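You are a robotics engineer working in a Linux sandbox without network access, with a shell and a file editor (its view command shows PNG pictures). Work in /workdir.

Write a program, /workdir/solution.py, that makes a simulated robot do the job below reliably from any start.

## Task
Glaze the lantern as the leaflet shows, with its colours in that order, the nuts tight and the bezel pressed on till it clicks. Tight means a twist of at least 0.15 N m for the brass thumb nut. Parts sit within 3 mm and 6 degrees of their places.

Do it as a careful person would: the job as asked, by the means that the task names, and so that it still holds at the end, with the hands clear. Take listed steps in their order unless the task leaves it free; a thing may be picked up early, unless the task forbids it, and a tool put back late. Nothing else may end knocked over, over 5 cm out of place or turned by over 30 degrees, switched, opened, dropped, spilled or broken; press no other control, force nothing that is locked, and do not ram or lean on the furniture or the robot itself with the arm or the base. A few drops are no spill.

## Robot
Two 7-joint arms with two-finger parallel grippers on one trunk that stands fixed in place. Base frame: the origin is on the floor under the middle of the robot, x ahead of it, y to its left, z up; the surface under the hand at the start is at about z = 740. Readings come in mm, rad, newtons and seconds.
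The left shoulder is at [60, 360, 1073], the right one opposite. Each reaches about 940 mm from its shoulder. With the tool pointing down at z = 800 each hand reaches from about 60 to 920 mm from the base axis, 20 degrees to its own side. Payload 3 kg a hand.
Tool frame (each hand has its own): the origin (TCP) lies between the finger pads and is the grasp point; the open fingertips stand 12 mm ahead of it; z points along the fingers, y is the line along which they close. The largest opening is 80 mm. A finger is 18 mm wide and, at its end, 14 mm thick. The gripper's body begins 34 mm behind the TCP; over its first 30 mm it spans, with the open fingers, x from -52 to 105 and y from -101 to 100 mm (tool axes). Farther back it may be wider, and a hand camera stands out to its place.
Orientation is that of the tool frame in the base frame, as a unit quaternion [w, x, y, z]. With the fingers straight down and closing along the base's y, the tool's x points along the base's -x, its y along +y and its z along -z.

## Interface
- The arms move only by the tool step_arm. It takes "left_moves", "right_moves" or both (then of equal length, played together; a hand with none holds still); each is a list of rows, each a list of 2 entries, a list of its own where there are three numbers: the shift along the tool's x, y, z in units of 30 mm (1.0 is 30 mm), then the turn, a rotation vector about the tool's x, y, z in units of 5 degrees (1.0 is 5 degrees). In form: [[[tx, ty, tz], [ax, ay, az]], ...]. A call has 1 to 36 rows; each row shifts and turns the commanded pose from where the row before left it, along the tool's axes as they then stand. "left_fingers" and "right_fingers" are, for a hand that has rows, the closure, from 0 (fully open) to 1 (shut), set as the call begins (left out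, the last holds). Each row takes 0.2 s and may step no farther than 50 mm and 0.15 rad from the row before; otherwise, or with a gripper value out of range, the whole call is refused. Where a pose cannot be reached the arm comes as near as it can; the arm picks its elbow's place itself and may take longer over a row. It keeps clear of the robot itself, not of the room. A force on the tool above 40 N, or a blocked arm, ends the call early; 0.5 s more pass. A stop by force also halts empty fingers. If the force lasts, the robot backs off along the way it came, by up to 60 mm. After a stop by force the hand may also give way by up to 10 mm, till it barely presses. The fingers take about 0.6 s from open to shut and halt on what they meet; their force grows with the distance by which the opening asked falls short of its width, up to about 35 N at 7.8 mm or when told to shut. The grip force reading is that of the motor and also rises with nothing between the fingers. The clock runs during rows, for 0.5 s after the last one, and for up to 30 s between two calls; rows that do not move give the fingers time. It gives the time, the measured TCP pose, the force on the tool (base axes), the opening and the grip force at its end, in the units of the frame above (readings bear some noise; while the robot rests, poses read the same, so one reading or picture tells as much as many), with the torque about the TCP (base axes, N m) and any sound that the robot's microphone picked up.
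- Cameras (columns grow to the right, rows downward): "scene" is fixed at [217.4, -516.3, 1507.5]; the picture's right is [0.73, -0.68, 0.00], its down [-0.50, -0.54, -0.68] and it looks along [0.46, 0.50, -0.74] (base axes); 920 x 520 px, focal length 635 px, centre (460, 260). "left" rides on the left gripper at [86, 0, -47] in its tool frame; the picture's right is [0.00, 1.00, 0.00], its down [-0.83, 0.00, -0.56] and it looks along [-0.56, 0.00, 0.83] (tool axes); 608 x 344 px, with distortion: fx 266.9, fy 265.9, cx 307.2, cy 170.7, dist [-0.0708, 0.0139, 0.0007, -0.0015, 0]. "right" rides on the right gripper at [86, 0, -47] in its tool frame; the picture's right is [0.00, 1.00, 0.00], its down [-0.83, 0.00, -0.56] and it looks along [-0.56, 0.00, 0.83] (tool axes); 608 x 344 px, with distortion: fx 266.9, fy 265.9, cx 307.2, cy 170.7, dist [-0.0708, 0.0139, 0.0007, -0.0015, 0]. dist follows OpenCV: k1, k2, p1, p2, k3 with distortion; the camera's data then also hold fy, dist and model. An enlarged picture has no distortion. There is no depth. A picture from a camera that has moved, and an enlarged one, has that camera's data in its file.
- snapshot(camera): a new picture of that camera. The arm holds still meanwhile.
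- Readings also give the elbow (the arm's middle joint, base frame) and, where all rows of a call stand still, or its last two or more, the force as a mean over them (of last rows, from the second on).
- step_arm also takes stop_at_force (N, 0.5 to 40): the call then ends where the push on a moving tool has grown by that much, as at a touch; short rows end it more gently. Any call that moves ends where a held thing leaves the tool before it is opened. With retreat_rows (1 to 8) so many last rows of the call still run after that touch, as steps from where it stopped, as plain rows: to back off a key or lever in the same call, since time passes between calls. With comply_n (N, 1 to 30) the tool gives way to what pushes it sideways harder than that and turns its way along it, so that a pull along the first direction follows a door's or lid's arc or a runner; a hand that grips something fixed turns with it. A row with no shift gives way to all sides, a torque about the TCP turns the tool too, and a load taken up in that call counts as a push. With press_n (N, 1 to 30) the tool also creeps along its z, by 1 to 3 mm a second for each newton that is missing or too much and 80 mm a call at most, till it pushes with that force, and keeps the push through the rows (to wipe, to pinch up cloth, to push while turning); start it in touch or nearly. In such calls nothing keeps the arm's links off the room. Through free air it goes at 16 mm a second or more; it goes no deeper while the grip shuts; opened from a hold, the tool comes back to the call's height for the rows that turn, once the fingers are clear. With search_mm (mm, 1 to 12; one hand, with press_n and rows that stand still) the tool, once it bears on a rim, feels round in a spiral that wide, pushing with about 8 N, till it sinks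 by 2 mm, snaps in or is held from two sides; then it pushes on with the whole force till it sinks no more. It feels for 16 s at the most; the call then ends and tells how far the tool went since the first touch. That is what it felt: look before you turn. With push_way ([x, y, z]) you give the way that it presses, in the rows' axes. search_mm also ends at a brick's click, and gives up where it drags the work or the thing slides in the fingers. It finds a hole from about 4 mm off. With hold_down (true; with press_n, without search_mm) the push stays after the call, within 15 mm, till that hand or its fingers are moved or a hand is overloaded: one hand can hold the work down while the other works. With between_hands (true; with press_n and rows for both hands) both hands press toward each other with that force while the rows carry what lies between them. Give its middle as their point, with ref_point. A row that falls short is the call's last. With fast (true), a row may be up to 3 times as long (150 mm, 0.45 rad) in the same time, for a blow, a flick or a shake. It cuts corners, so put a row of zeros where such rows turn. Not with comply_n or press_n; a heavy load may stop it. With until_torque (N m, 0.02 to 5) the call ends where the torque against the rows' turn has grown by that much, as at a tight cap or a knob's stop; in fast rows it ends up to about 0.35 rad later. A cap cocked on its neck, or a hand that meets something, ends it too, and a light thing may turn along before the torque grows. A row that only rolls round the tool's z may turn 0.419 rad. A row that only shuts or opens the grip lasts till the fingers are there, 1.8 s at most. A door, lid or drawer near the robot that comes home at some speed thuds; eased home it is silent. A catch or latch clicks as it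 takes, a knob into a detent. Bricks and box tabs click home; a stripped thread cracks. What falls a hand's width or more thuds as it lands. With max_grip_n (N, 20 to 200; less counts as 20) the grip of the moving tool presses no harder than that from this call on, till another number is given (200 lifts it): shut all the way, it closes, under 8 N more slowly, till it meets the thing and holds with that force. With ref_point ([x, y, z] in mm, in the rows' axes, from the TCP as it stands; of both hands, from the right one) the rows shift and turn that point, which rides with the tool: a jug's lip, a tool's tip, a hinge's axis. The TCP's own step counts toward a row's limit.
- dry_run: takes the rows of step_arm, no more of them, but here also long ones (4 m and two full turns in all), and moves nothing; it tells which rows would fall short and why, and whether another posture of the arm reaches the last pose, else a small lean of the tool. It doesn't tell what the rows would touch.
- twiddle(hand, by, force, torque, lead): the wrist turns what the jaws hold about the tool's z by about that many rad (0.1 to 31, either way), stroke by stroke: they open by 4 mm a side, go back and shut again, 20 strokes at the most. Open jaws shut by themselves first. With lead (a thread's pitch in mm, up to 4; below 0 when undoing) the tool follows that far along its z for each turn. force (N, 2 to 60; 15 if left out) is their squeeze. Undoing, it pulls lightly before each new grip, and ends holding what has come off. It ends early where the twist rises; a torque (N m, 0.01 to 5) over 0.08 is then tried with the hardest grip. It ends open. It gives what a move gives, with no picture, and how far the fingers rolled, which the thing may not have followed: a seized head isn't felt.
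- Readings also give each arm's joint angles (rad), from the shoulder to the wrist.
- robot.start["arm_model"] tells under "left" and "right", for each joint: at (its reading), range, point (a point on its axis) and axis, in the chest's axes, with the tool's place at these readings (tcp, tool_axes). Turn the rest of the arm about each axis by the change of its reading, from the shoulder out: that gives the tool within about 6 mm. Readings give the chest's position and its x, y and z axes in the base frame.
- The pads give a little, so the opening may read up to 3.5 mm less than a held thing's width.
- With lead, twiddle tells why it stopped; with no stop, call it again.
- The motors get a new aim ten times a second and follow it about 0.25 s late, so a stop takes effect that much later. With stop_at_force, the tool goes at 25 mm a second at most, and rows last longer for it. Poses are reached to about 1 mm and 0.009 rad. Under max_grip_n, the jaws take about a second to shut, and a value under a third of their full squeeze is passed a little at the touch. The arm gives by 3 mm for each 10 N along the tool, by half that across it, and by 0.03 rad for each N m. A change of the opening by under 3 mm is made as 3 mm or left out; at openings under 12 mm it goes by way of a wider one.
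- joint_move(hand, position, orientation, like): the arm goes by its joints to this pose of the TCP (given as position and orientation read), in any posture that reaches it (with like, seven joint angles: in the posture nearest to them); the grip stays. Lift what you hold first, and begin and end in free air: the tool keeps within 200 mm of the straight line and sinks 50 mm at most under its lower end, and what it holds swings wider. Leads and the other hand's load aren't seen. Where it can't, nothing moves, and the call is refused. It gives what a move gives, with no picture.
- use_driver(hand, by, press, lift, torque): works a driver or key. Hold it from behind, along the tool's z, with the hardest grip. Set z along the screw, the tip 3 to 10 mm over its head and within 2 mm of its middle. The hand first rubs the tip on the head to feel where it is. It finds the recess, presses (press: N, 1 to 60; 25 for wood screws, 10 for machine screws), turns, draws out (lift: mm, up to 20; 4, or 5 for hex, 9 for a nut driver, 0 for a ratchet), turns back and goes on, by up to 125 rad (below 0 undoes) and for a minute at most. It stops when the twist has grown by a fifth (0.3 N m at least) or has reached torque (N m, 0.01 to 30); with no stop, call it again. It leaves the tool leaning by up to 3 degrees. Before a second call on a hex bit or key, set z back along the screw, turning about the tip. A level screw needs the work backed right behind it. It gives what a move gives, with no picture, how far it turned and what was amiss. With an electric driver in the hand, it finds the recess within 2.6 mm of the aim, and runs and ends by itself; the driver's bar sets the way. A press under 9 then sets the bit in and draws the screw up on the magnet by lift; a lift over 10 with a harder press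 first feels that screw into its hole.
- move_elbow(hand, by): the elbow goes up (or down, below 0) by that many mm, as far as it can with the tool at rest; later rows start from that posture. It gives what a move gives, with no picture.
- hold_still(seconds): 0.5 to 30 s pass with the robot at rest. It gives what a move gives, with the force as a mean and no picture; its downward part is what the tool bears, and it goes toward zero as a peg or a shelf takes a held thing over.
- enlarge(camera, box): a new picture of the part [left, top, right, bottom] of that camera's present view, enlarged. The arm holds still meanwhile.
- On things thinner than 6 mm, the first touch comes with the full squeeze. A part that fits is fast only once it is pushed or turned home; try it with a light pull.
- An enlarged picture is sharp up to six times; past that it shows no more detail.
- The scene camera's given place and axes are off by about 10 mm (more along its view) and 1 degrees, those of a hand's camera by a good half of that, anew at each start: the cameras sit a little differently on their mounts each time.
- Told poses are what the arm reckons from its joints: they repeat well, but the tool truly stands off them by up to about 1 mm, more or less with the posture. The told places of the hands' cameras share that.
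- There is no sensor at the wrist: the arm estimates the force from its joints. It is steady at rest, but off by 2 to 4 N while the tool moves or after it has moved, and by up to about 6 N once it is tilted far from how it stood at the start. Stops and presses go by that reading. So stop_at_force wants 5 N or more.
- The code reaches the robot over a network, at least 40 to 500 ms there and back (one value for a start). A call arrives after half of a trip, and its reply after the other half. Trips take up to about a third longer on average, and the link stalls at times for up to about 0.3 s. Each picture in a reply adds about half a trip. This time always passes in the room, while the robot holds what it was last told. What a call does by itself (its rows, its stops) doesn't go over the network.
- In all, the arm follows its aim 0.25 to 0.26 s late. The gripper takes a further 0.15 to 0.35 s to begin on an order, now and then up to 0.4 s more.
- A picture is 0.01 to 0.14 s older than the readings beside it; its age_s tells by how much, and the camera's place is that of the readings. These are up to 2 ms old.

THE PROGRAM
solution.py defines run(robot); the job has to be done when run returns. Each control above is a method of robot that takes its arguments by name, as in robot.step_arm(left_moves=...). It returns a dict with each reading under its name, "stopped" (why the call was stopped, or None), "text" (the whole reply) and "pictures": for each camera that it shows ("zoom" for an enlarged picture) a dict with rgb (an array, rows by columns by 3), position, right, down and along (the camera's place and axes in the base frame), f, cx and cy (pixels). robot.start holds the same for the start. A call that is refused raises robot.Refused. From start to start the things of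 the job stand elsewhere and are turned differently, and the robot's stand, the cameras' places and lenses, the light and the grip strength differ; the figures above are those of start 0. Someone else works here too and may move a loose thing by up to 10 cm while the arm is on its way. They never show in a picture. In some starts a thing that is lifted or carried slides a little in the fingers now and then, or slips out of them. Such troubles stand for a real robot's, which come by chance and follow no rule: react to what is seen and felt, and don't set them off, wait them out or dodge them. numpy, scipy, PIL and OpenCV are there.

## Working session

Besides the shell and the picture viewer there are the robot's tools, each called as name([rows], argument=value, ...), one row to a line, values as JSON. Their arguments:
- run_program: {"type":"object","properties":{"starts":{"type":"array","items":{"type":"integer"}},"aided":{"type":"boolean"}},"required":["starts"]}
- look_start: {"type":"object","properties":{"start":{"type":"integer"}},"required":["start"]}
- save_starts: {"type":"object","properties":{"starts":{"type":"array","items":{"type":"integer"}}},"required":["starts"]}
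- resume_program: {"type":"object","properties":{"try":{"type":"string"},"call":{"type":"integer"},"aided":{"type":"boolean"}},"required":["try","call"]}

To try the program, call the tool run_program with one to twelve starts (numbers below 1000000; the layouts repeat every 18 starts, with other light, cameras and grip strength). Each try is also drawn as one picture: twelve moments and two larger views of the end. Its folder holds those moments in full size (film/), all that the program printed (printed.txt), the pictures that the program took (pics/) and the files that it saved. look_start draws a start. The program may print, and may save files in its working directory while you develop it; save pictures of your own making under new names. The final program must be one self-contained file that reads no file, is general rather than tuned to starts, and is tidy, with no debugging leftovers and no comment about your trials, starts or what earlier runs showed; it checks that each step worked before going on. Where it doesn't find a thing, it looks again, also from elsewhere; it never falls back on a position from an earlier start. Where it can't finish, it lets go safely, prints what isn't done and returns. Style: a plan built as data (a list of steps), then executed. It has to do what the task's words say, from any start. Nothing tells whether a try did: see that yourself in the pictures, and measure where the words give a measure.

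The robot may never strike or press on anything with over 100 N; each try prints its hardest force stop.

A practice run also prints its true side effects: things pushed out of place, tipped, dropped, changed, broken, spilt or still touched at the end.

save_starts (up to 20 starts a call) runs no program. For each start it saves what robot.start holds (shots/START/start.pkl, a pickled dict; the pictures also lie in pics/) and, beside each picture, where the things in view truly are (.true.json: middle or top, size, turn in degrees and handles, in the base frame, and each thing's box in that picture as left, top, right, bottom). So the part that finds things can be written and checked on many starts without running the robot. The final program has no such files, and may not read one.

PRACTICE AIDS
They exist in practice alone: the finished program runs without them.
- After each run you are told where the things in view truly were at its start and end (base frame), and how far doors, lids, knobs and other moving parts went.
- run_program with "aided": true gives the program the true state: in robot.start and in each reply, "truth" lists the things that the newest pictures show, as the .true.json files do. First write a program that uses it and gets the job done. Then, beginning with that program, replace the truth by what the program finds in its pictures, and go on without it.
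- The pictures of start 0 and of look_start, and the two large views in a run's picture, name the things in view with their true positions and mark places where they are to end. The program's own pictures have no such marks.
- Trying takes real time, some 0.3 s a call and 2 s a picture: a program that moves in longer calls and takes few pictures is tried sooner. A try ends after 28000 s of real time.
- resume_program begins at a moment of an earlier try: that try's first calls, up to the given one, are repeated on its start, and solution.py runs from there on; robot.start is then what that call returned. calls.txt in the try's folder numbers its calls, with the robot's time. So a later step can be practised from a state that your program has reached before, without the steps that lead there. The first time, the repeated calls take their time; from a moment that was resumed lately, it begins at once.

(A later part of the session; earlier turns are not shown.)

```bash
cd /workdir; cat dev/s4_arm.py dev/s5_grasp.py
```

```text
# ---------------------------------------------------------------- the arms

FINGERTIP = 12.3
EASY_STRETCH, FULL_STRETCH = 692, 713
SWIVEL = .55
ROW_SHIFT, ROW_TURN, ROWS_A_CALL = 45, 8, 36


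def skin(xs, ys, zs, step=5):
    """Points on the faces of a box."""
    axes = [np.linspace(low, high, int(np.ceil(abs(high - low) / step)) + 1) for low, high in (xs, ys, zs)]
    points = block(*axes)
    return points[np.any([np.isin(points[:, i], ends) for i, ends in enumerate((xs, ys, zs))], axis=0)]


def hand_body():
    body = skin((-19, 19), (-101, 101), (-110, -34))
    body[:, 0] *= 1 + (-34 - body[:, 2]) / 110
    return np.vstack([body[body[:, 2] > -110], skin((-52, -30), (-16, 16), (-81, -45)),
                      skin((76, 112), (-12, 12), (-83, -49)), lathe((44, -110), (44, -140), (50, -170), corners=48)])


def finger_skin():
    points = skin((-9, 9), (0, 14.5), (-34, FINGERTIP), 4)
    points[:, 1] *= np.interp(points[:, 2], (-22, -5), (1.7, 1))
    return points


HAND_BODY, FINGER_SKIN = hand_body(), finger_skin()


def hand_points(gap):
    one = FINGER_SKIN + (0, gap / 2, 0)
    return np.vstack([HAND_BODY, one, one * (1, -1, 1)])


def arc(start, centre, now, last, row):
    """Poses on the clockwise arc from the start round an upright axis, from the pose now to the last angle."""
    axis, first = pose((*centre, 0)), wrap(heading(start) - heading(now))
    angles = np.linspace(first, last, int(abs(last - first) / row) + 2)[1:]
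    return [axis @ spin(-angle) @ inverse(axis) @ start for angle in angles]


def pivot(*tools):
    """Where an upright axis stands that lies midway between the fingers at both tool poses."""
    return np.linalg.solve([tool[:2, 1] for tool in tools], [tool[:2, 1] @ tool[:2, 3] for tool in tools])


class Arm:
    def __init__(self, robot, side):
        self.robot, self.side = robot, side
        self.outward = 1 if side == "left" else -1
        self.shoulder = np.add(robot.start["arm_model"][side]["point"][0], robot.start["chest position"])
        self.read(robot.start)
        self.aim = self.pose
        self.lens = robot.start["pictures"][side]
        self.eye, self.mount = inverse(self.pose) @ camera_pose(self.lens), Offset()

    def read(self, reply):
        w, x, y, z = reply[self.side + "_orientation"]
        self.pose = pose(reply[self.side + "_position"], Rotation.from_quat([x, y, z, w]).as_rotvec(degrees=True))
        self.gap = reply[self.side + "_finger_gap"]
        self.reply = reply

    def fingers(self):
        return [Thing(FINGER, self.pose @ spin(side) @ pose((0, self.gap / 2, 0))) for side in (0, 180)]

    def look(self, points=None, margin=12):
        """A picture of all that the camera sees, or a closer one of the points."""
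        size = np.array(self.lens["rgb"].shape[1::-1])
        low, high = np.zeros(2), size
        if points is not None:
            local = carry(inverse(self.pose @ self.eye @ self.mount.pose), points)
            flat = np.clip(local[:, :2] / np.maximum(local[:, 2:], 15), -1.3, 1.3)
            flat *= 1 + self.lens["dist"][0] * (flat ** 2).sum(1, keepdims=True)
            pixels = flat * self.lens["f"] + (self.lens["cx"], self.lens["cy"])
            half = size / 2 * np.clip(max((np.ptp(pixels, axis=0) + 2 * margin) / size), 1 / 5, 1)
            middle = np.clip((pixels.min(0) + pixels.max(0)) / 2, half, size - half)
            low, high = middle - half, middle + half
        reply = self.robot.enlarge(camera=self.side, box=np.rint([*low, *high]).astype(int).tolist())
        return View(reply["pictures"]["zoom"], self.mount, self.fingers())

    def viewpoint(self, target, yaw, tilt, away):
        """The tool pose at which the camera looks at the target from so far away."""
        tool = attitude(yaw, tilt)
        return shifted(tool, target - carry(tool @ self.eye, (0, 0, away)))

    def bearing(self, place):
        x, y, _ = place - self.shoulder
        return np.degrees(np.arctan2(y, x))

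    def stretch(self, tool):
        """How far the wrist is from the shoulder at this tool pose."""
        x, y, z = (tool[:3, 3] - self.shoulder) @ tool[:3, :3]
        return np.hypot(np.hypot(x, y) - 88, z - 207)

    def easy_yaw(self, tool):
        return self.bearing(tool[:3, 3]) - 45 * self.outward

    def twist(self, tool):
        """How far the last joint is from the middle of its range at this tool pose."""
        return wrap(heading(tool) - self.easy_yaw(tool))

    def strain(self, tool):
        """What a pose costs the arm; infinite where it is out of reach."""
        stretch, twist = self.stretch(tool), abs(self.twist(tool))
        if stretch > FULL_STRETCH or twist > 150:
            return np.inf
        return .5 * max(0, stretch - EASY_STRETCH) + .015 * twist + .1 * max(0, twist - 120)

    def within_reach(self, tool, stretch=FULL_STRETCH):
        while self.stretch(tool) > stretch:
            tool = shifted(tool, polar(-3, self.bearing(tool[:3, 3])))
        return tool

    def line(self, start, end, step=ROW_SHIFT):
        """Poses along a straight line, with the wrist turning the way round that its last joint allows."""
        yaw0, yaw1 = (self.easy_yaw(tool) + self.twist(tool) for tool in (start, end))
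        first = spin(-yaw0) @ pose(turn=turn_of(start))
        lean = turn_of(inverse(first) @ spin(-yaw1) @ end)
        rows = np.ceil(max(1e-6, distance(start, end) / step, (np.linalg.norm(lean) + abs(yaw1 - yaw0)) / ROW_TURN))
        return [pose((1 - t) * start[:3, 3] + t * end[:3, 3], (0, 0, (1 - t) * yaw0 + t * yaw1))
                @ first @ pose(turn=t * lean) for t in np.arange(1, rows + 1) / rows]

    def route(self, start, end, height):
        """Up to the given height, across and down again."""
        over_start, over_end = (raised(tool, max(0, height - tool[2, 3])) for tool in (start, end))
        across = [self.within_reach(tool) for tool in self.line(over_start, over_end, ROW_SHIFT - 8)]
        way = [start]
        for tool in [over_start] + across + [end]:
            if not np.allclose(tool, way[-1]):
                way += self.line(way[-1], tool)
        return way[1:]

    def rows(self, way):
        steps = [inverse(a) @ b for a, b in zip([self.aim] + way, way)]
        return {self.side + "_moves": [[(step[:3, 3] / 30).tolist(), (turn_of(step) / 5).tolist()] for step in steps]}

    def could_follow(self, way):
        stride = len(way) // ROWS_A_CALL + 1
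        return "every row is in reach" in self.robot.dry_run(**self.rows(way[::-stride][::-1]))["text"]

    def follow(self, way, gap=None, **guards):
        """Runs along the poses and tells whether the hand got to the last one."""
        if gap is not None:
            guards[self.side + "_fingers"] = float(np.clip(1 - gap / 80, 0, 1))
        for first in range(0, len(way), ROWS_A_CALL):
            part = way[first:first + ROWS_A_CALL]
            self.read(self.robot.step_arm(**self.rows(part), **guards))
            self.aim = self.pose if self.reply["stopped"] else part[-1]
            if self.reply["stopped"] or max(distance(self.pose, part[-1]), angle_between(self.pose, part[-1])) > 6:
                return False
        return True

    def move(self, tool, step=ROW_SHIFT):
        """Moves the hand through free air; tells whether it got there."""
        arrived = self.follow(self.line(self.aim, tool, step))
        self.settle()
        return arrived

    def feel(self, tool, step, force):
        """Moves the hand till it touches something; tells whether the way was free."""
        return self.follow(self.line(self.aim, tool, step), stop_at_force=force)

    def settle(self):
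        """Rows count from the last aim, which a stop leaves unknown; in free air the reading tells where it is."""
        off = inverse(self.aim) @ self.pose
        share = np.clip(distance(self.aim, self.pose) / 1.5, .3, 1)
        self.aim = self.aim @ pose(share * off[:3, 3], share * turn_of(off))

    def lift_elbow(self):
        """Left to itself the elbow sinks, till a joint comes to its end."""
        if abs(self.reply[self.side + "_joint angles"][2]) > SWIVEL:
            self.read(self.robot.move_elbow(hand=self.side, by=150))

    def open_to(self, gap):
        for _ in range(3):
            self.follow([self.aim], gap)
            if self.gap > gap - 2.5:
                return

    def shut_on(self, width):
        """Shuts the fingers, and gives them more time while they have not come to the width."""
        for _ in range(3):
            self.follow([self.aim], 0)
            if self.gap < width + 1:
                return

    def holds_fast(self):
        """Tries what the fingers hold with a light pull."""
        before = self.pose
        self.follow(self.line(self.aim, raised(before, 4), 3))
        return (self.pose - before)[2, 3] < 2

    def heard_click(self):
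        return any(line.startswith("heard") and ("snap" in line or "click" in line)
                   for line in self.reply["text"].splitlines())

# ---------------------------------------------------------------- choosing a grasp

ROOM = 1.8
STROKE_STEP, LONGEST_STROKE = 5, 150
STEEPEST = 60


class Obstacles:
    def __init__(self, things):
        self.solids = [Solid(carry(thing.pose, corners)) for thing in things for corners in thing.kind.bodies]
        self.low = np.array([solid.corners.min(0) for solid in self.solids]) - ROOM
        self.high = np.array([solid.corners.max(0) for solid in self.solids]) + ROOM
        self.low[:, 2] = -np.inf

    def lift(self, points):
        """How far the points must rise to be clear of everything, and to stay so on their way up."""
        need = 0.0
        for i in np.flatnonzero(np.all((self.low < points.max(0)) & (self.high > points.min(0)), axis=1)):
            near = points[points[:, 2] < self.high[i, 2] - need]
            near = near[np.all((near > self.low[i]) & (near < self.high[i]), axis=1)]
            enter, leave = self.solids[i].crossing(near, np.array([0, 0, 1]), ROOM)
            need = leave[enter < np.inf].max(initial=need)
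        return need


def grasp_pose(hold, yaw, tilt, shift):
    """The tool in the axes of the thing. A tilted hand holds with the lower corner of its pads."""
    on_pad = (float(np.clip(tilt / 6, -5, 5)), 0, FINGERTIP)
    return attitude(yaw, tilt, polar(shift, yaw, hold.tip)) @ inverse(pose(on_pad))


@dataclass
class Stance:
    """One of the equal turns of a thing, with what it costs the hand to hold it so."""
    cost: float = np.inf
    turn: float = 0
    lift: float = 0
    stroke: float = 0


@dataclass
class Transfer:
    """How one thing gets from where it is to its seat, or to a goal on the board."""
    cost: float
    arm: Arm
    thing: Thing
    hold: Hold
    grasp: np.ndarray
    picking: Stance
    placing: Stance = None
    goal: np.ndarray = None

    def pick_pose(self):
        return self.thing.pose @ spin(self.picking.turn) @ self.grasp


def best_stance(arm, grasp, place, symmetry, rise, hand, obstacles, allowed):
    """The cheapest way to hold a thing at the place, if the hand may stay higher by the allowed lift."""
    best = Stance()
    tools = {turn: place @ spin(turn) @ grasp for turn in range(0, 360, symmetry or 15)}
    strains = {turn: max(arm.strain(tool), arm.strain(raised(tool, rise))) for turn, tool in tools.items()}
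    for turn in sorted(tools, key=strains.get):
        if strains[turn] >= best.cost:
            break
        lift = obstacles.lift(carry(tools[turn], hand))
        if lift <= allowed and strains[turn] + 2 * lift < best.cost:
            best = Stance(strains[turn] + 2 * lift, turn, lift)
    return best


def best_stroke(arm, grasp, place, hand, obstacles):
    """The stance from which the hand can turn the thing at the place farthest clockwise."""
    best, strains = Stance(), []
    for turn in range(-180, 360, STROKE_STEP):
        tool = place @ spin(turn) @ grasp
        strain = max(arm.strain(tool), arm.strain(raised(tool, 20)))
        free = strain < np.inf and obstacles.lift(carry(tool, hand)) == 0
        strains = strains + [strain] if free else []
        for count in range(7, min(len(strains), LONGEST_STROKE // STROKE_STEP + 1) + 1):
            stroke = STROKE_STEP * (count - 1)
            cost = max(strains[-count:]) + 2000 / stroke
            if cost < best.cost:
                best = Stance(cost, turn, 0, stroke)
    return best


def best_transfer(arms, things, seat, entry, scene):
    """The easiest way to bring one of the things to the seat, or None."""
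    kind, best = things[0].kind, None
    around = {thing: Obstacles([other for other in scene if other is not thing]) for thing in things}
    lantern = Obstacles([other for other in scene if other not in things])
    ways = [(.25 * abs(tilt) + .2 * abs(shift), hold, yaw, tilt, shift)
            for hold in kind.holds for yaw in hold.yaws for tilt in hold.tilts for shift in hold.shifts]
    for (cost, hold, *way), arm in itertools.product(sorted(ways, key=lambda way: way[0]), arms):
        if best and cost >= best.cost:
            break
        wide, narrow = hand_points(hold.width + 2 * hold.play), hand_points(hold.width + hold.release)
        low_grasp = grasp_pose(hold, *way)

        def placing_with(grasp):
            if kind is NUT:
                return best_stroke(arm, low_grasp, raised(seat, NUT_GRIP - hold.tip), narrow, lantern)
            return best_stance(arm, grasp, seat, kind.symmetry, entry + 20, narrow, lantern, hold.drop)

        if kind is not NUT and placing_with(raised(low_grasp, hold.highest - hold.tip)).cost == np.inf:
            continue
        placings = {}
        for thing in things:
            picking = best_stance(arm, low_grasp, thing.pose, kind.symmetry, 100, wide, around[thing],
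                                  hold.highest - hold.tip)
            if picking.cost == np.inf:
                continue
            grasp = raised(low_grasp, picking.lift)
            if picking.lift not in placings:
                placings[picking.lift] = placing_with(grasp)
            placing = placings[picking.lift]
            if cost + picking.cost + placing.cost < (best.cost if best else np.inf):
                best = Transfer(cost + picking.cost + placing.cost, arm, thing, hold, grasp, picking, placing)
    return best


def any_grasps(arm, thing, obstacles):
    """Ways to take a round thing however it lies: across its axis or, if it is short and on its side, by its ends."""
    across, middle, lying = thing.kind.holds[0], thing.kind.middle(), thing.tilt() == 90
    height = across.tip + 7 if thing.tilt() < 180 else 2 * middle[2] - across.tip - 7
    grips = [(across, (0, 0, height), turn, side) for turn in range(0, 360, 360 if lying else 30) for side in (0, 180)]
    if lying and 2 * middle[2] < across.width:
        grips += [(replace(across, width=2 * middle[2]), middle, 0, side) for side in (90, 270)]
    leans = [(0, tilt) for tilt in range(-STEEPEST, STEEPEST + 1, 10)] + [(-12, 0), (12, 0), (-12, 10), (12, 10)]
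    for (hold, point, turn, side), (askew, tilt) in itertools.product(grips, leans):
        start = thing.pose @ spin(turn)
        tool = attitude(heading(start) + side + askew, tilt, carry(start, point)) @ pose((0, 0, -5))
        strain = max(arm.strain(tool), arm.strain(raised(tool, 100)))
        lift = obstacles.lift(carry(tool, hand_points(hold.width + 2 * hold.play))) if strain < np.inf else np.inf
        if lift < 4 + hold.sink:
            cost = strain + .25 * abs(tilt) + abs(askew) + 2 * lift
            yield Transfer(cost, arm, thing, hold, inverse(start) @ raised(tool, lift), Stance(cost, turn, lift))


def ways_to(arms, thing, goals, obstacles):
    """Transfers that set a round thing down at one of the goals, each a cost and a pose; the easiest first."""
    ways = []
    for arm in arms:
        for way, (cost, goal) in itertools.product(any_grasps(arm, thing, obstacles), goals):
            tool = goal @ way.grasp
            if 180 - slant(tool) < STEEPEST + 1 and abs(tool[2, 1]) < .1:
                cost += way.cost + max(arm.strain(tool), arm.strain(raised(tool, 100))) + .25 * (180 - slant(tool))
                ways += [replace(way, cost=cost, goal=goal)] if cost < np.inf else []
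    for way in sorted(ways, key=lambda each: each.cost):
        hand = carry(way.goal @ way.grasp, hand_points(way.hold.width + way.hold.release))
        lift = obstacles.lift(np.vstack([hand, carry(raised(way.goal, 2), thing.kind.bodies[0])]))
        if lift < 4:
            yield replace(way, goal=raised(way.goal, lift))


def ways_home(arms, thing, obstacles):
    """Transfers that set a round thing down at its home, a quarter turn nearer to upright.

    The thing may be let go while it still leans, as long as it is well short of tipping back.
    """
    tilt = max(thing.tilt() - 90, 0)
    width, _, height = np.ptp(thing.kind.bodies[0], axis=0)
    tipping = np.degrees(np.arctan2(height, width) if tilt else np.arctan2(width, height))
    leans = range(0, int(.6 * tipping), 10) if thing.tilt() else [0]
    goals = [(.3 * lean, thing.kind.resting(thing.home, yaw, tilt + lean))
             for lean in leans for yaw in range(0, 360, 30)]
    return ways_to(arms, thing, goals, obstacles)


def ways_aside(arms, thing, spots, obstacles):
    """Transfers that lay a toppled thing at one of the spots in such a way that there is room to stand it up."""
    goals = []
    for spot, yaw in itertools.product(spots, range(0, 360, 60)):
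        goal = thing.kind.resting(spot, yaw, 90)
        onward = next(ways_home(arms, replace(thing, pose=goal), obstacles), None)
        goals += [(onward.cost, goal)] if onward else []
    return ways_to(arms, thing, goals, obstacles)
```

```bash
cd /workdir; cat dev/s6_job.py
```

```text
# ---------------------------------------------------------------- the job

BOARD_GUESS = 760
FARTHEST_STUD, LONGEST_PULL = 862, 42
TOUCH, SNAP_FORCES = 9, (30, 36)
TIGHT, JAMMED = .24, .42
FREE_TURNS, MOST_TURNS = 5.9, 11
ATTEMPTS = 8
NUDGES = ((0, 0), (0, 0), (0, 1.3), (0, -1.3), (1.1, 0), (-1.1, 0), (0, 2.6), (0, -2.6))

# Views of the frame: turn from the arm's bearing, tilt, distance, and how far aside the camera aims.
FRAME_VIEWS = ((-50, 0, 260, 60), (20, 15, 300, -110), (95, -5, 260, 70), (165, -15, 250, -40))

# Spots on the board, in its axes, where a toppled thing may be laid aside.
SPOTS = block((-25, 25), (-290, -220, 220, 290), (0,))


class Lost(Trouble):
    """A thing is not where it was thought to be."""


class Job:
    def __init__(self, robot):
        self.arms = self.left, self.right = Arm(robot, "left"), Arm(robot, "right")
        self.scene, self.frame, self.board, self.level = [], None, None, BOARD_GUESS
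        self.held = self.taken_from = None
        self.failures = Trouble, robot.Refused

    def all_of(self, kind, fitted=False):
        return [thing for thing in self.scene if thing.kind is kind and thing.fitted == fitted]

    def other(self, arm):
        return self.left if arm is self.right else self.right

    # Getting about

    def way_to(self, arm, start, end, load=None):
        """Poses that take the hand, and the load that it holds, over everything."""
        carried = [carry(self.held, np.vstack(load.kind.bodies))] if load else []
        depth = max(-(np.vstack([hand_points(80)] + carried) @ tool[2, :3]).min() for tool in (start, end))
        top = max((thing.corners()[:, 2].max() for thing in self.scene if thing not in (load, self.board)),
                  default=self.level + 200)
        return arm.route(start, end, top + depth + 15) + [end]

    def travel(self, arm, tool, gap=None, carrying=None):
        if distance(arm.aim, tool) < 2.5 and angle_between(arm.aim, tool) < 1:
            return
        for _ in range(2):
            arrived = arm.follow(self.way_to(arm, arm.aim, tool, carrying and carrying.thing), gap)
            arm.lift_elbow()
            arm.settle()
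            if carrying:
                self.check_grip(carrying)
            if arrived:
                return
        raise Trouble(f"the {arm.side} arm did not get through")

    def park(self, arm):
        self.travel(arm, attitude(0, 0, (600, 560 * arm.outward, self.level + 270)))

    def look_from(self, arm, target, yaw, tilt, away, points=None):
        """Takes the hand to where it sees the target, as nearly as it can, and takes a picture."""
        tool = arm.viewpoint(target, yaw, tilt, away)
        tool = raised(tool, Obstacles(self.scene).lift(carry(raised(tool, -25), hand_points(80))))
        self.travel(arm, arm.within_reach(tool, EASY_STRETCH), 0)
        return arm.look(points)

    def look_round(self, site, turns, away, points=None):
        """Pictures of the site from several sides, taken by the nearer hand."""
        arm = min(self.arms, key=lambda each: np.linalg.norm(site - each.shoulder))
        self.park(self.other(arm))
        return [self.look_from(arm, site, arm.bearing(site) - arm.outward * turn, 0, away, points) for turn in turns]

    # Finding things

    def find_frame(self):
        for arm, x, y in ((self.right, 600, -100), (self.left, 600, 150), (self.right, 500, -350)):
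            self.park(self.other(arm))
            self.travel(arm, attitude(0, 0, (x, y, self.level + 360)), 0)
            view = arm.look()
            for frame in guesses(view, FRAME, self.level, tiles((400, -600), (1000, 600)))[:3]:
                fit([(view, frame)], at_rest(frame), [])
                if support([view], frame, []) > SEEN:
                    frame.fitted = True
                    return frame
        raise Trouble("the lantern's frame was not found")

    def calibrate(self):
        """Looks at the frame from all sides and at the fingers, to learn where it and the two cameras truly are."""
        middle, views, pads = carry(self.frame.pose, (0, 0, 70)), [], []
        beliefs = at_rest(self.frame, 20, 5, 15)
        for arm in (self.right, self.left):
            self.park(self.other(arm))
            beliefs |= as_is(arm.mount, MOUNT_SPREAD)
            for turn, tilt, away, aside in FRAME_VIEWS:
                yaw = arm.bearing(middle) - arm.outward * turn
                target = middle + polar(aside, yaw + 90)
                views.append(self.look_from(arm, target, yaw, tilt, away, self.frame.corners()))
                beliefs |= as_is(views[-1].slack, SLACK_SPREAD)
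                if tilt > 0:
                    view = arm.look(carry(arm.pose, SHUT_PADS.rims[0][0]), 35)
                    view.fingers = []
                    pads.append((view, Thing(SHUT_PADS, arm.pose)))
        sightings = [(view, self.frame) for view in views]
        fit(sightings, beliefs, [], 22, (5, 5, 4, 3))
        fit(sightings + pads, beliefs, [], 4, (3, 2, 1.2, 1))
        turn_to_match(views, self.frame, STUD_SET, self.scene)
        self.level = self.frame.pose[2, 3]

    def missing(self):
        counts = {kind: count - sum(thing.kind is kind for thing in self.scene) for kind, count in PARTS.items()}
        return {kind: count for kind, count in counts.items() if count}

    def search(self, sites, reach):
        """Looks at the sites, from more sides if need be, till all missing things are found; returns those found."""
        views, found = [], []
        for turns in ((-40, 10, 60), (-15, 100)):
            if not self.missing():
                break
            searched = []
            for site in sites:
                views += self.look_round(site, turns, 340)
                places = [(x, y) for x, y in tiles(site - reach, site + reach) if x < self.board.pose[0, 3] + 150]
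                searched += [(view, places) for view in views[-2:]]
            for kind in self.missing():
                for height, tilt in kind.rests:
                    if kind in self.missing():
                        leads = [guesses(view, kind, self.level + height, places, tilt) for view, places in searched]
                        things = recognise(views, leads, self.missing()[kind], self.scene)
                        self.scene += things
                        found += things
        for thing in found:
            thing.home = thing.pose[:3, 3]
            if thing.kind is ROOF:
                turn_to_match(views, thing, HOLE_SET, self.scene)
            if thing.kind in STANDS and slant(thing.pose) < 10:
                self.scene.append(Thing(STANDS[thing.kind], thing.pose))
        return found

    def search_board(self):
        return self.search([self.board.pose[:3, 3] + (-50, y, 20) for y in (200, -200)], 220)

    def survey(self):
        self.frame = self.find_frame()
        self.board = Thing(SURROUNDINGS, pose(self.frame.pose[:3, 3]))
        self.scene += [self.frame, self.board]
        self.calibrate()
        self.board.pose = pose(self.frame.pose[:3, 3], (0, 0, wrap(heading(self.frame.pose), 60)))
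        self.search_board()

    def draw_near(self):
        """Where a stud is too far off for a hand to turn its nut, slides the frame a little by the opposite post."""
        def reach(angle):
            foot = carry(self.frame.pose, polar(POST_RING, angle))
            return min(((np.hypot(*(foot - arm.shoulder)[:2]), arm) for arm in self.arms), key=lambda entry: entry[0])

        angle = max(STUDS, key=lambda each: reach(each)[0])
        away, arm = reach(angle)
        if away < FARTHEST_STUD:
            return
        post = self.frame.pose @ spin(angle + 180) @ pose((POST_RING - 2, 0, POST_TOP - 28))
        tool = min((post @ attitude(yaw) for yaw in (90, -90)), key=arm.strain)
        self.park(self.other(arm))
        self.travel(arm, raised(tool, 65), 40)
        if arm.feel(tool, 6, TOUCH + 3):
            arm.shut_on(25)
            arm.follow(arm.line(arm.aim, shifted(arm.aim, post[:3, 0] * LONGEST_PULL), 3))
            self.frame.pose = shifted(self.frame.pose, (arm.pose - tool)[:3, 3] * (1, 1, 0))
            arm.open_to(40)
        arm.move(raised(arm.aim, 65), 15)
        self.calibrate()

    def find_again(self, lost):
        """Looks for a thing that was moved or has fallen, first near by and then all over the board."""
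        self.scene.remove(lost)
        for thing in self.search([np.array([*lost.middle()[:2], self.level + 20])], 160) + self.search_board():
            if thing.kind is lost.kind:
                thing.home = lost.home
            if thing.kind.rests is TOPPLES:
                away = 170 + 2 * thing.kind.middle()[2]
                find_posture(self.look_round(thing.middle(), (150, 45, -60), away, thing.corners()), thing, self.scene)

    def inspect(self, arm, thing, base, belief):
        """Measures the thing and what it is fitted on with both cameras; tells how well the thing shows."""
        watcher, before = self.other(arm), base.pose
        points = np.vstack([thing.corners(), base.corners()])
        facing = wrap(heading(thing.pose) * watcher.outward + 67, 180) - 67
        yaw = watcher.outward * (np.clip(facing, -95, -40) if thing.kind in PLATES else -60)
        side = self.look_from(watcher, carry(self.frame.pose, (0, 0, 130)), yaw, 34, 400, points)
        side.fingers += [*arm.fingers(), Thing(HAND, arm.pose)]
        views = [arm.look(points), side]
        beliefs = at_rest(base, 1.5, .5, .7) | as_is(side.slack, 2 * SLACK_SPREAD)
        fit([(view, base) for view in views], beliefs, self.scene, 0, (4, 3, 2))
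        tries = []
        for reach in (0, 12):
            thing.pose = belief[thing][0]
            fit([(view, thing) for view in views], belief, self.scene, reach, (4, 3, 2))
            tries.append((support(views, thing, self.scene, 1.2), thing.pose))
        thing.pose = max(tries, key=lambda entry: entry[0])[1]
        fit([(view, each) for view in views for each in (thing, base)], beliefs | belief, self.scene, 0, (2, 1.2, 1))
        for each in self.scene:
            if each.fitted and each not in (thing, base):
                each.pose = base.pose @ inverse(before) @ each.pose
        return support(views, thing, self.scene)

    # Choosing what to do

    def seat(self, step):
        return self.all_of(step.on, True)[0].pose @ step.seat

    def to_seat(self, things, step, later):
        """The best transfer of one of the things for the step, or None. Of the last two, both must reach a seat."""
        def best(for_step, among, without=None):
            scene = [thing for thing in self.scene if thing is not without]
            return best_transfer(self.arms, among, self.seat(for_step), for_step.entry, scene)

        if len(things) != 2:
            return best(step, things)
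        last = next(each for each in later if each.kind is step.kind)
        pairs = [(best(step, [one]), best(last, [other], one)) for one, other in (things, things[::-1])]
        return min(pairs, key=lambda pair: sum(each.cost if each else 1000 for each in pair))[0]

    def toward_home(self, thing):
        """The easiest transfer that the arm can follow and that helps to stand the thing at its home, or None."""
        def ways():
            obstacles = Obstacles([other for other in self.scene if other is not thing])
            yield from itertools.islice(ways_home(self.arms, thing, obstacles), 20)
            if thing.tilt() == 90:
                yield from itertools.islice(ways_aside(self.arms, thing, carry(self.board.pose, SPOTS), obstacles), 20)

        for transfer in ways():
            arm, first, last = transfer.arm, transfer.pick_pose(), transfer.goal @ transfer.grasp
            if arm.could_follow(self.way_to(arm, arm.aim, first) + self.way_to(arm, first, last)):
                return transfer
        return None

    def choose(self, step, later):
        """A transfer to the seat or, where things have toppled or lie awkwardly, one toward a thing's home."""
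        if not self.all_of(step.kind):
            self.search_board()
        things = self.all_of(step.kind)
        upright = [thing for thing in things if not thing.tilt()]
        transfer = upright and self.to_seat(upright, step, later)
        for thing in things:
            astray = thing.tilt() or np.linalg.norm(thing.pose[:3, 3] - thing.home) > 5
            if not transfer and astray and not thing.kind.symmetry:
                transfer = self.toward_home(thing)
        if not transfer:
            raise Trouble(f"no {step.kind.name} was found that can be brought to its seat")
        return transfer

    # Handling one thing

    def check_grip(self, transfer):
        if not transfer.hold.fits(transfer.arm.gap):
            raise Lost(f"the {transfer.thing.kind.name} is not in the fingers")

    def pick(self, transfer):
        arm, thing, hold = transfer.arm, transfer.thing, transfer.hold
        beyond_middle = (thing.pose - self.frame.pose)[1, 3] * arm.outward < 60
        if beyond_middle or transfer.goal is not None or distance(self.other(arm).aim, self.frame.pose) < 330:
            self.park(self.other(arm))
        self.travel(arm, raised(transfer.pick_pose(), 70), hold.width + 2 * hold.play)
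        expected, view = thing.pose, arm.look(thing.corners(), 30)
        fit([(view, thing)], at_rest(thing, 2, 2), self.scene, 5)
        if support([view], thing, self.scene) < SEEN or distance(expected, thing.pose) > 5:
            raise Lost(f"the {thing.kind.name} is not where it was")
        tool = transfer.pick_pose()
        arm.move(raised(tool, 22))
        if not any(arm.feel(raised(tool, -hold.sink), 5, TOUCH + 3) or distance(arm.pose, tool) < 3 for _ in range(2)):
            raise Lost(f"something is in the way to the {thing.kind.name}")
        arm.shut_on(hold.width)
        self.check_grip(transfer)
        self.taken_from = thing.pose @ spin(transfer.picking.turn)
        self.held = inverse(arm.pose) @ self.taken_from
        self.held[1, 3] -= carry(self.held, thing.kind.middle())[1]
        lifted = arm.move(raised(arm.aim, 20), 7)
        self.check_grip(transfer)
        if not lifted:
            raise Lost(f"what the fingers hold is not a loose {thing.kind.name}")

    def insert(self, transfer, step):
        """Holds the thing over its seat, measures both, and lowers it. If it catches, it is lifted and tried anew."""
        arm, thing, hold = transfer.arm, transfer.thing, transfer.hold
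        base, hand = self.all_of(step.on, True)[0], hand_points(hold.width + hold.release)
        obstacles = Obstacles([each for each in self.scene if each is not thing])
        clear = max(step.entry, transfer.placing.lift)

        def seated(nudge=(0, 0)):
            return self.seat(step) @ pose((*nudge, 0)) @ spin(transfer.placing.turn) @ inverse(self.held)

        self.travel(arm, raised(seated(), clear + 14), carrying=transfer)
        for nudge in NUDGES:
            for _ in range(3):
                self.check_grip(transfer)
                thing.pose, before = arm.pose @ self.held, seated()
                self.inspect(arm, thing, base, as_is(thing, (2.5, 2.5, 5, hold.sway, hold.sway, 1.5)))
                self.held = inverse(arm.pose) @ thing.pose
                if np.hypot(*(before - seated())[:2, 3]) < 2.5:
                    break
                arm.move(raised(seated(), clear + 14))
            tool = seated(nudge)
            rest = step.perch + obstacles.lift(carry(raised(tool, step.perch), hand))
            end = rest if rest > step.perch else rest - 2
            arm.move(raised(tool, clear + 4))
            mouth = raised(tool, max(clear - 6, end))
            arm.follow(arm.line(arm.aim, mouth, 2) + arm.line(mouth, raised(tool, end), 5), stop_at_force=TOUCH)
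            self.check_grip(transfer)
            down = arm.pose[2, 3] - tool[2, 3] < rest + step.slack
            if down and (not step.fasten or step.fasten(self, transfer, step)):
                return
            arm.move(raised(arm.aim, tool[2, 3] + clear + 14 - arm.aim[2, 3]), 8)
            arm.move(raised(seated(), clear + 14))
        raise Trouble(f"the {thing.kind.name} does not go in")

    def set_down(self, transfer, place):
        """Lowers the thing onto the board till it touches."""
        arm, tool = transfer.arm, place @ inverse(self.held)
        self.park(self.other(arm))
        self.travel(arm, raised(tool, 25), carrying=transfer)
        arm.feel(raised(tool, -1), 3, TOUCH)
        transfer.thing.pose = place

    def let_go(self, transfer):
        arm = transfer.arm
        arm.open_to(max(arm.gap, transfer.hold.width + transfer.hold.release))
        self.held = None
        over = raised(arm.aim, 24)
        arm.follow(arm.line(arm.aim, over, 8) + arm.line(over, arm.within_reach(raised(over, 50))))

    def confirm(self, transfer, step):
        """Looks, from more sides if need be, whether the thing sits in its place."""
        arm, thing, base = transfer.arm, transfer.thing, self.all_of(step.on, True)[0]
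        for turn in (None, -40, 40):
            if turn:
                self.look_from(arm, thing.middle(), arm.bearing(thing.middle()) + turn, 0, 220)
            thing.pose = self.seat(step) @ spin(transfer.placing.turn)
            shown = self.inspect(arm, thing, base, at_rest(thing, .7, .5, 4))
            if shown > SEEN and distance(thing.pose, self.seat(step)) < step.tolerance:
                thing.fitted = True
                return True
        if step.fasten:
            raise Trouble(f"the {thing.kind.name} is not seen in its place")
        return False

    def carry_out(self, transfer, step):
        """Picks the thing up and brings it where it is to go. If that fails, it is put back, or at least let go."""
        try:
            self.pick(transfer)
            if transfer.goal is None:
                self.insert(transfer, step)
            else:
                self.set_down(transfer, transfer.goal)
        except self.failures as trouble:
            if self.held is not None and not isinstance(trouble, Lost):
                self.set_down(transfer, self.taken_from)
            raise
        finally:
            self.let_go(transfer)

    def do(self, step, later):
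        for _ in range(ATTEMPTS):
            transfer = self.choose(step, later)
            try:
                self.carry_out(transfer, step)
            except Lost:
                self.find_again(transfer.thing)
                continue
            if transfer.goal is not None:
                self.find_again(transfer.thing)
            elif self.confirm(transfer, step):
                return
        raise Trouble(f"the {step.kind.name} could not be fitted")

    # Fastening

    def screw_down(self, transfer, step):
        """Turns the nut, stroke by stroke, till it keeps stopping the hand; tells whether it took the thread."""
        arm, hold, stroke, seat = transfer.arm, transfer.hold, transfer.placing.stroke, self.seat(step)
        gripped, axis = arm.pose, carry(arm.pose, self.held[:3, 3] * (1, 0, 1))[:2]
        if not arm.follow(arc(raised(gripped, -1.5), axis, arm.aim, stroke, 6)):
            return False
        axis, turned, stops = pivot(gripped, arm.pose), stroke, []
        if not arm.holds_fast():
            return False
        self.held, level = None, seat[2, 3] + NUT_GRIP - hold.tip - transfer.picking.lift
        while turned < MOST_TURNS * 360:
            start = pose((*axis, level), (0, 0, heading(seat) + transfer.placing.turn)) @ transfer.grasp
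            arm.open_to(hold.width + hold.release)
            arm.follow(arc(start, axis, arm.aim, 0, 22), fast=True)
            arm.settle()
            arm.shut_on(hold.width)
            if not hold.fits(arm.gap):
                raise Trouble("the fingers miss the nut on its stud")
            gripped, limit = arm.pose, TIGHT if turned > FREE_TURNS * 360 else JAMMED
            free = arm.follow(arc(start, axis, arm.aim, stroke, ROW_TURN), until_torque=limit)
            turned += (heading(gripped) - heading(arm.pose) + 20) % 360 - 20
            if free:
                axis = pivot(gripped, arm.pose)
            stops.append(not free)
            if sum(stops[-5:]) == 4:
                return True
        raise Trouble("the nut does not get tight")

    def press_home(self, transfer, step):
        """Presses the bezel down and eases off again; tells whether it clicked."""
        arm = transfer.arm
        for force in SNAP_FORCES:
            arm.feel(raised(arm.aim, -34), 1, force)
            clicked = arm.heard_click()
            arm.follow(arm.line(arm.aim, raised(arm.pose, 1), 8))
            if clicked or arm.heard_click():
                return True
        return False


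# ---------------------------------------------------------------- the plan

@dataclass
class Step:
    """Fit a thing of this kind at this seat on another, and fasten it if a way to do so is given.

    Entry and perch tell how far over its seat it meets the lantern and comes to rest. It counts as lowered within
    slack of there, and as fitted where it is then seen within tolerance of its seat.
    """
    kind: Kind
    on: Kind
    seat: np.ndarray
    entry: float
    perch: float = 0
    slack: float = 4
    tolerance: float = 3
    fasten: object = None


def in_face(kind, angle, height):
    return Step(kind, FRAME, pose(polar(FACE_RING, angle, height), (0, 0, angle)), POST_TOP - height, slack=8)


def on_stud(angle):
    seat = pose(polar(POST_RING, angle, ROOF_TOP))
    return Step(NUT, FRAME, seat, STUD_TIP - ROOF_TOP, NUT_PERCH, slack=2.5, fasten=Job.screw_down)


PLAN = [
    Step(CANDLE, FRAME, pose((0, 0, FLOOR)), CUP_RIM - FLOOR),
    Step(CHIMNEY, FRAME, pose((0, 0, FLOOR)), 91),
    in_face(ORANGE_PANE, 180, FLOOR),
    in_face(GREEN_PANE, 240, FLOOR),
    in_face(BLUE_PANE, 300, FLOOR),
    in_face(ORANGE_PANE, 0, FLOOR),
    in_face(GREEN_PANE, 60, FLOOR),
    in_face(BLUE_PANE, 120, FLOOR),
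    *(in_face(FRIEZE, angle, PANE_TOP) for angle in (0, 60, 300, 120, 240, 180)),
    Step(ROOF, FRAME, pose((0, 0, POST_TOP)), STUD_TIP - POST_TOP),
    *(on_stud(angle) for angle in STUDS),
    Step(ROUNDEL, ROOF, pose((0, 0, 36)), 3, tolerance=1.9),
    Step(BEZEL, ROOF, pose((0, 0, 24.4)), 15.4, 1.5, fasten=Job.press_home),
]


def run(robot):
    job, to_do = Job(robot), list(PLAN)
    try:
        job.survey()
        job.draw_near()
        while to_do:
            job.do(to_do[0], to_do[1:])
            to_do.pop(0)
        print("The lantern is glazed.")
    except job.failures as trouble:
        print(f"Stopped: {trouble}. Not fitted: {', '.join(step.kind.name for step in to_do)}.")
    for arm in job.arms:
        try:
            job.park(arm)
        except job.failures as trouble:
            print(f"The {arm.side} hand is not parked: {trouble}.")
```

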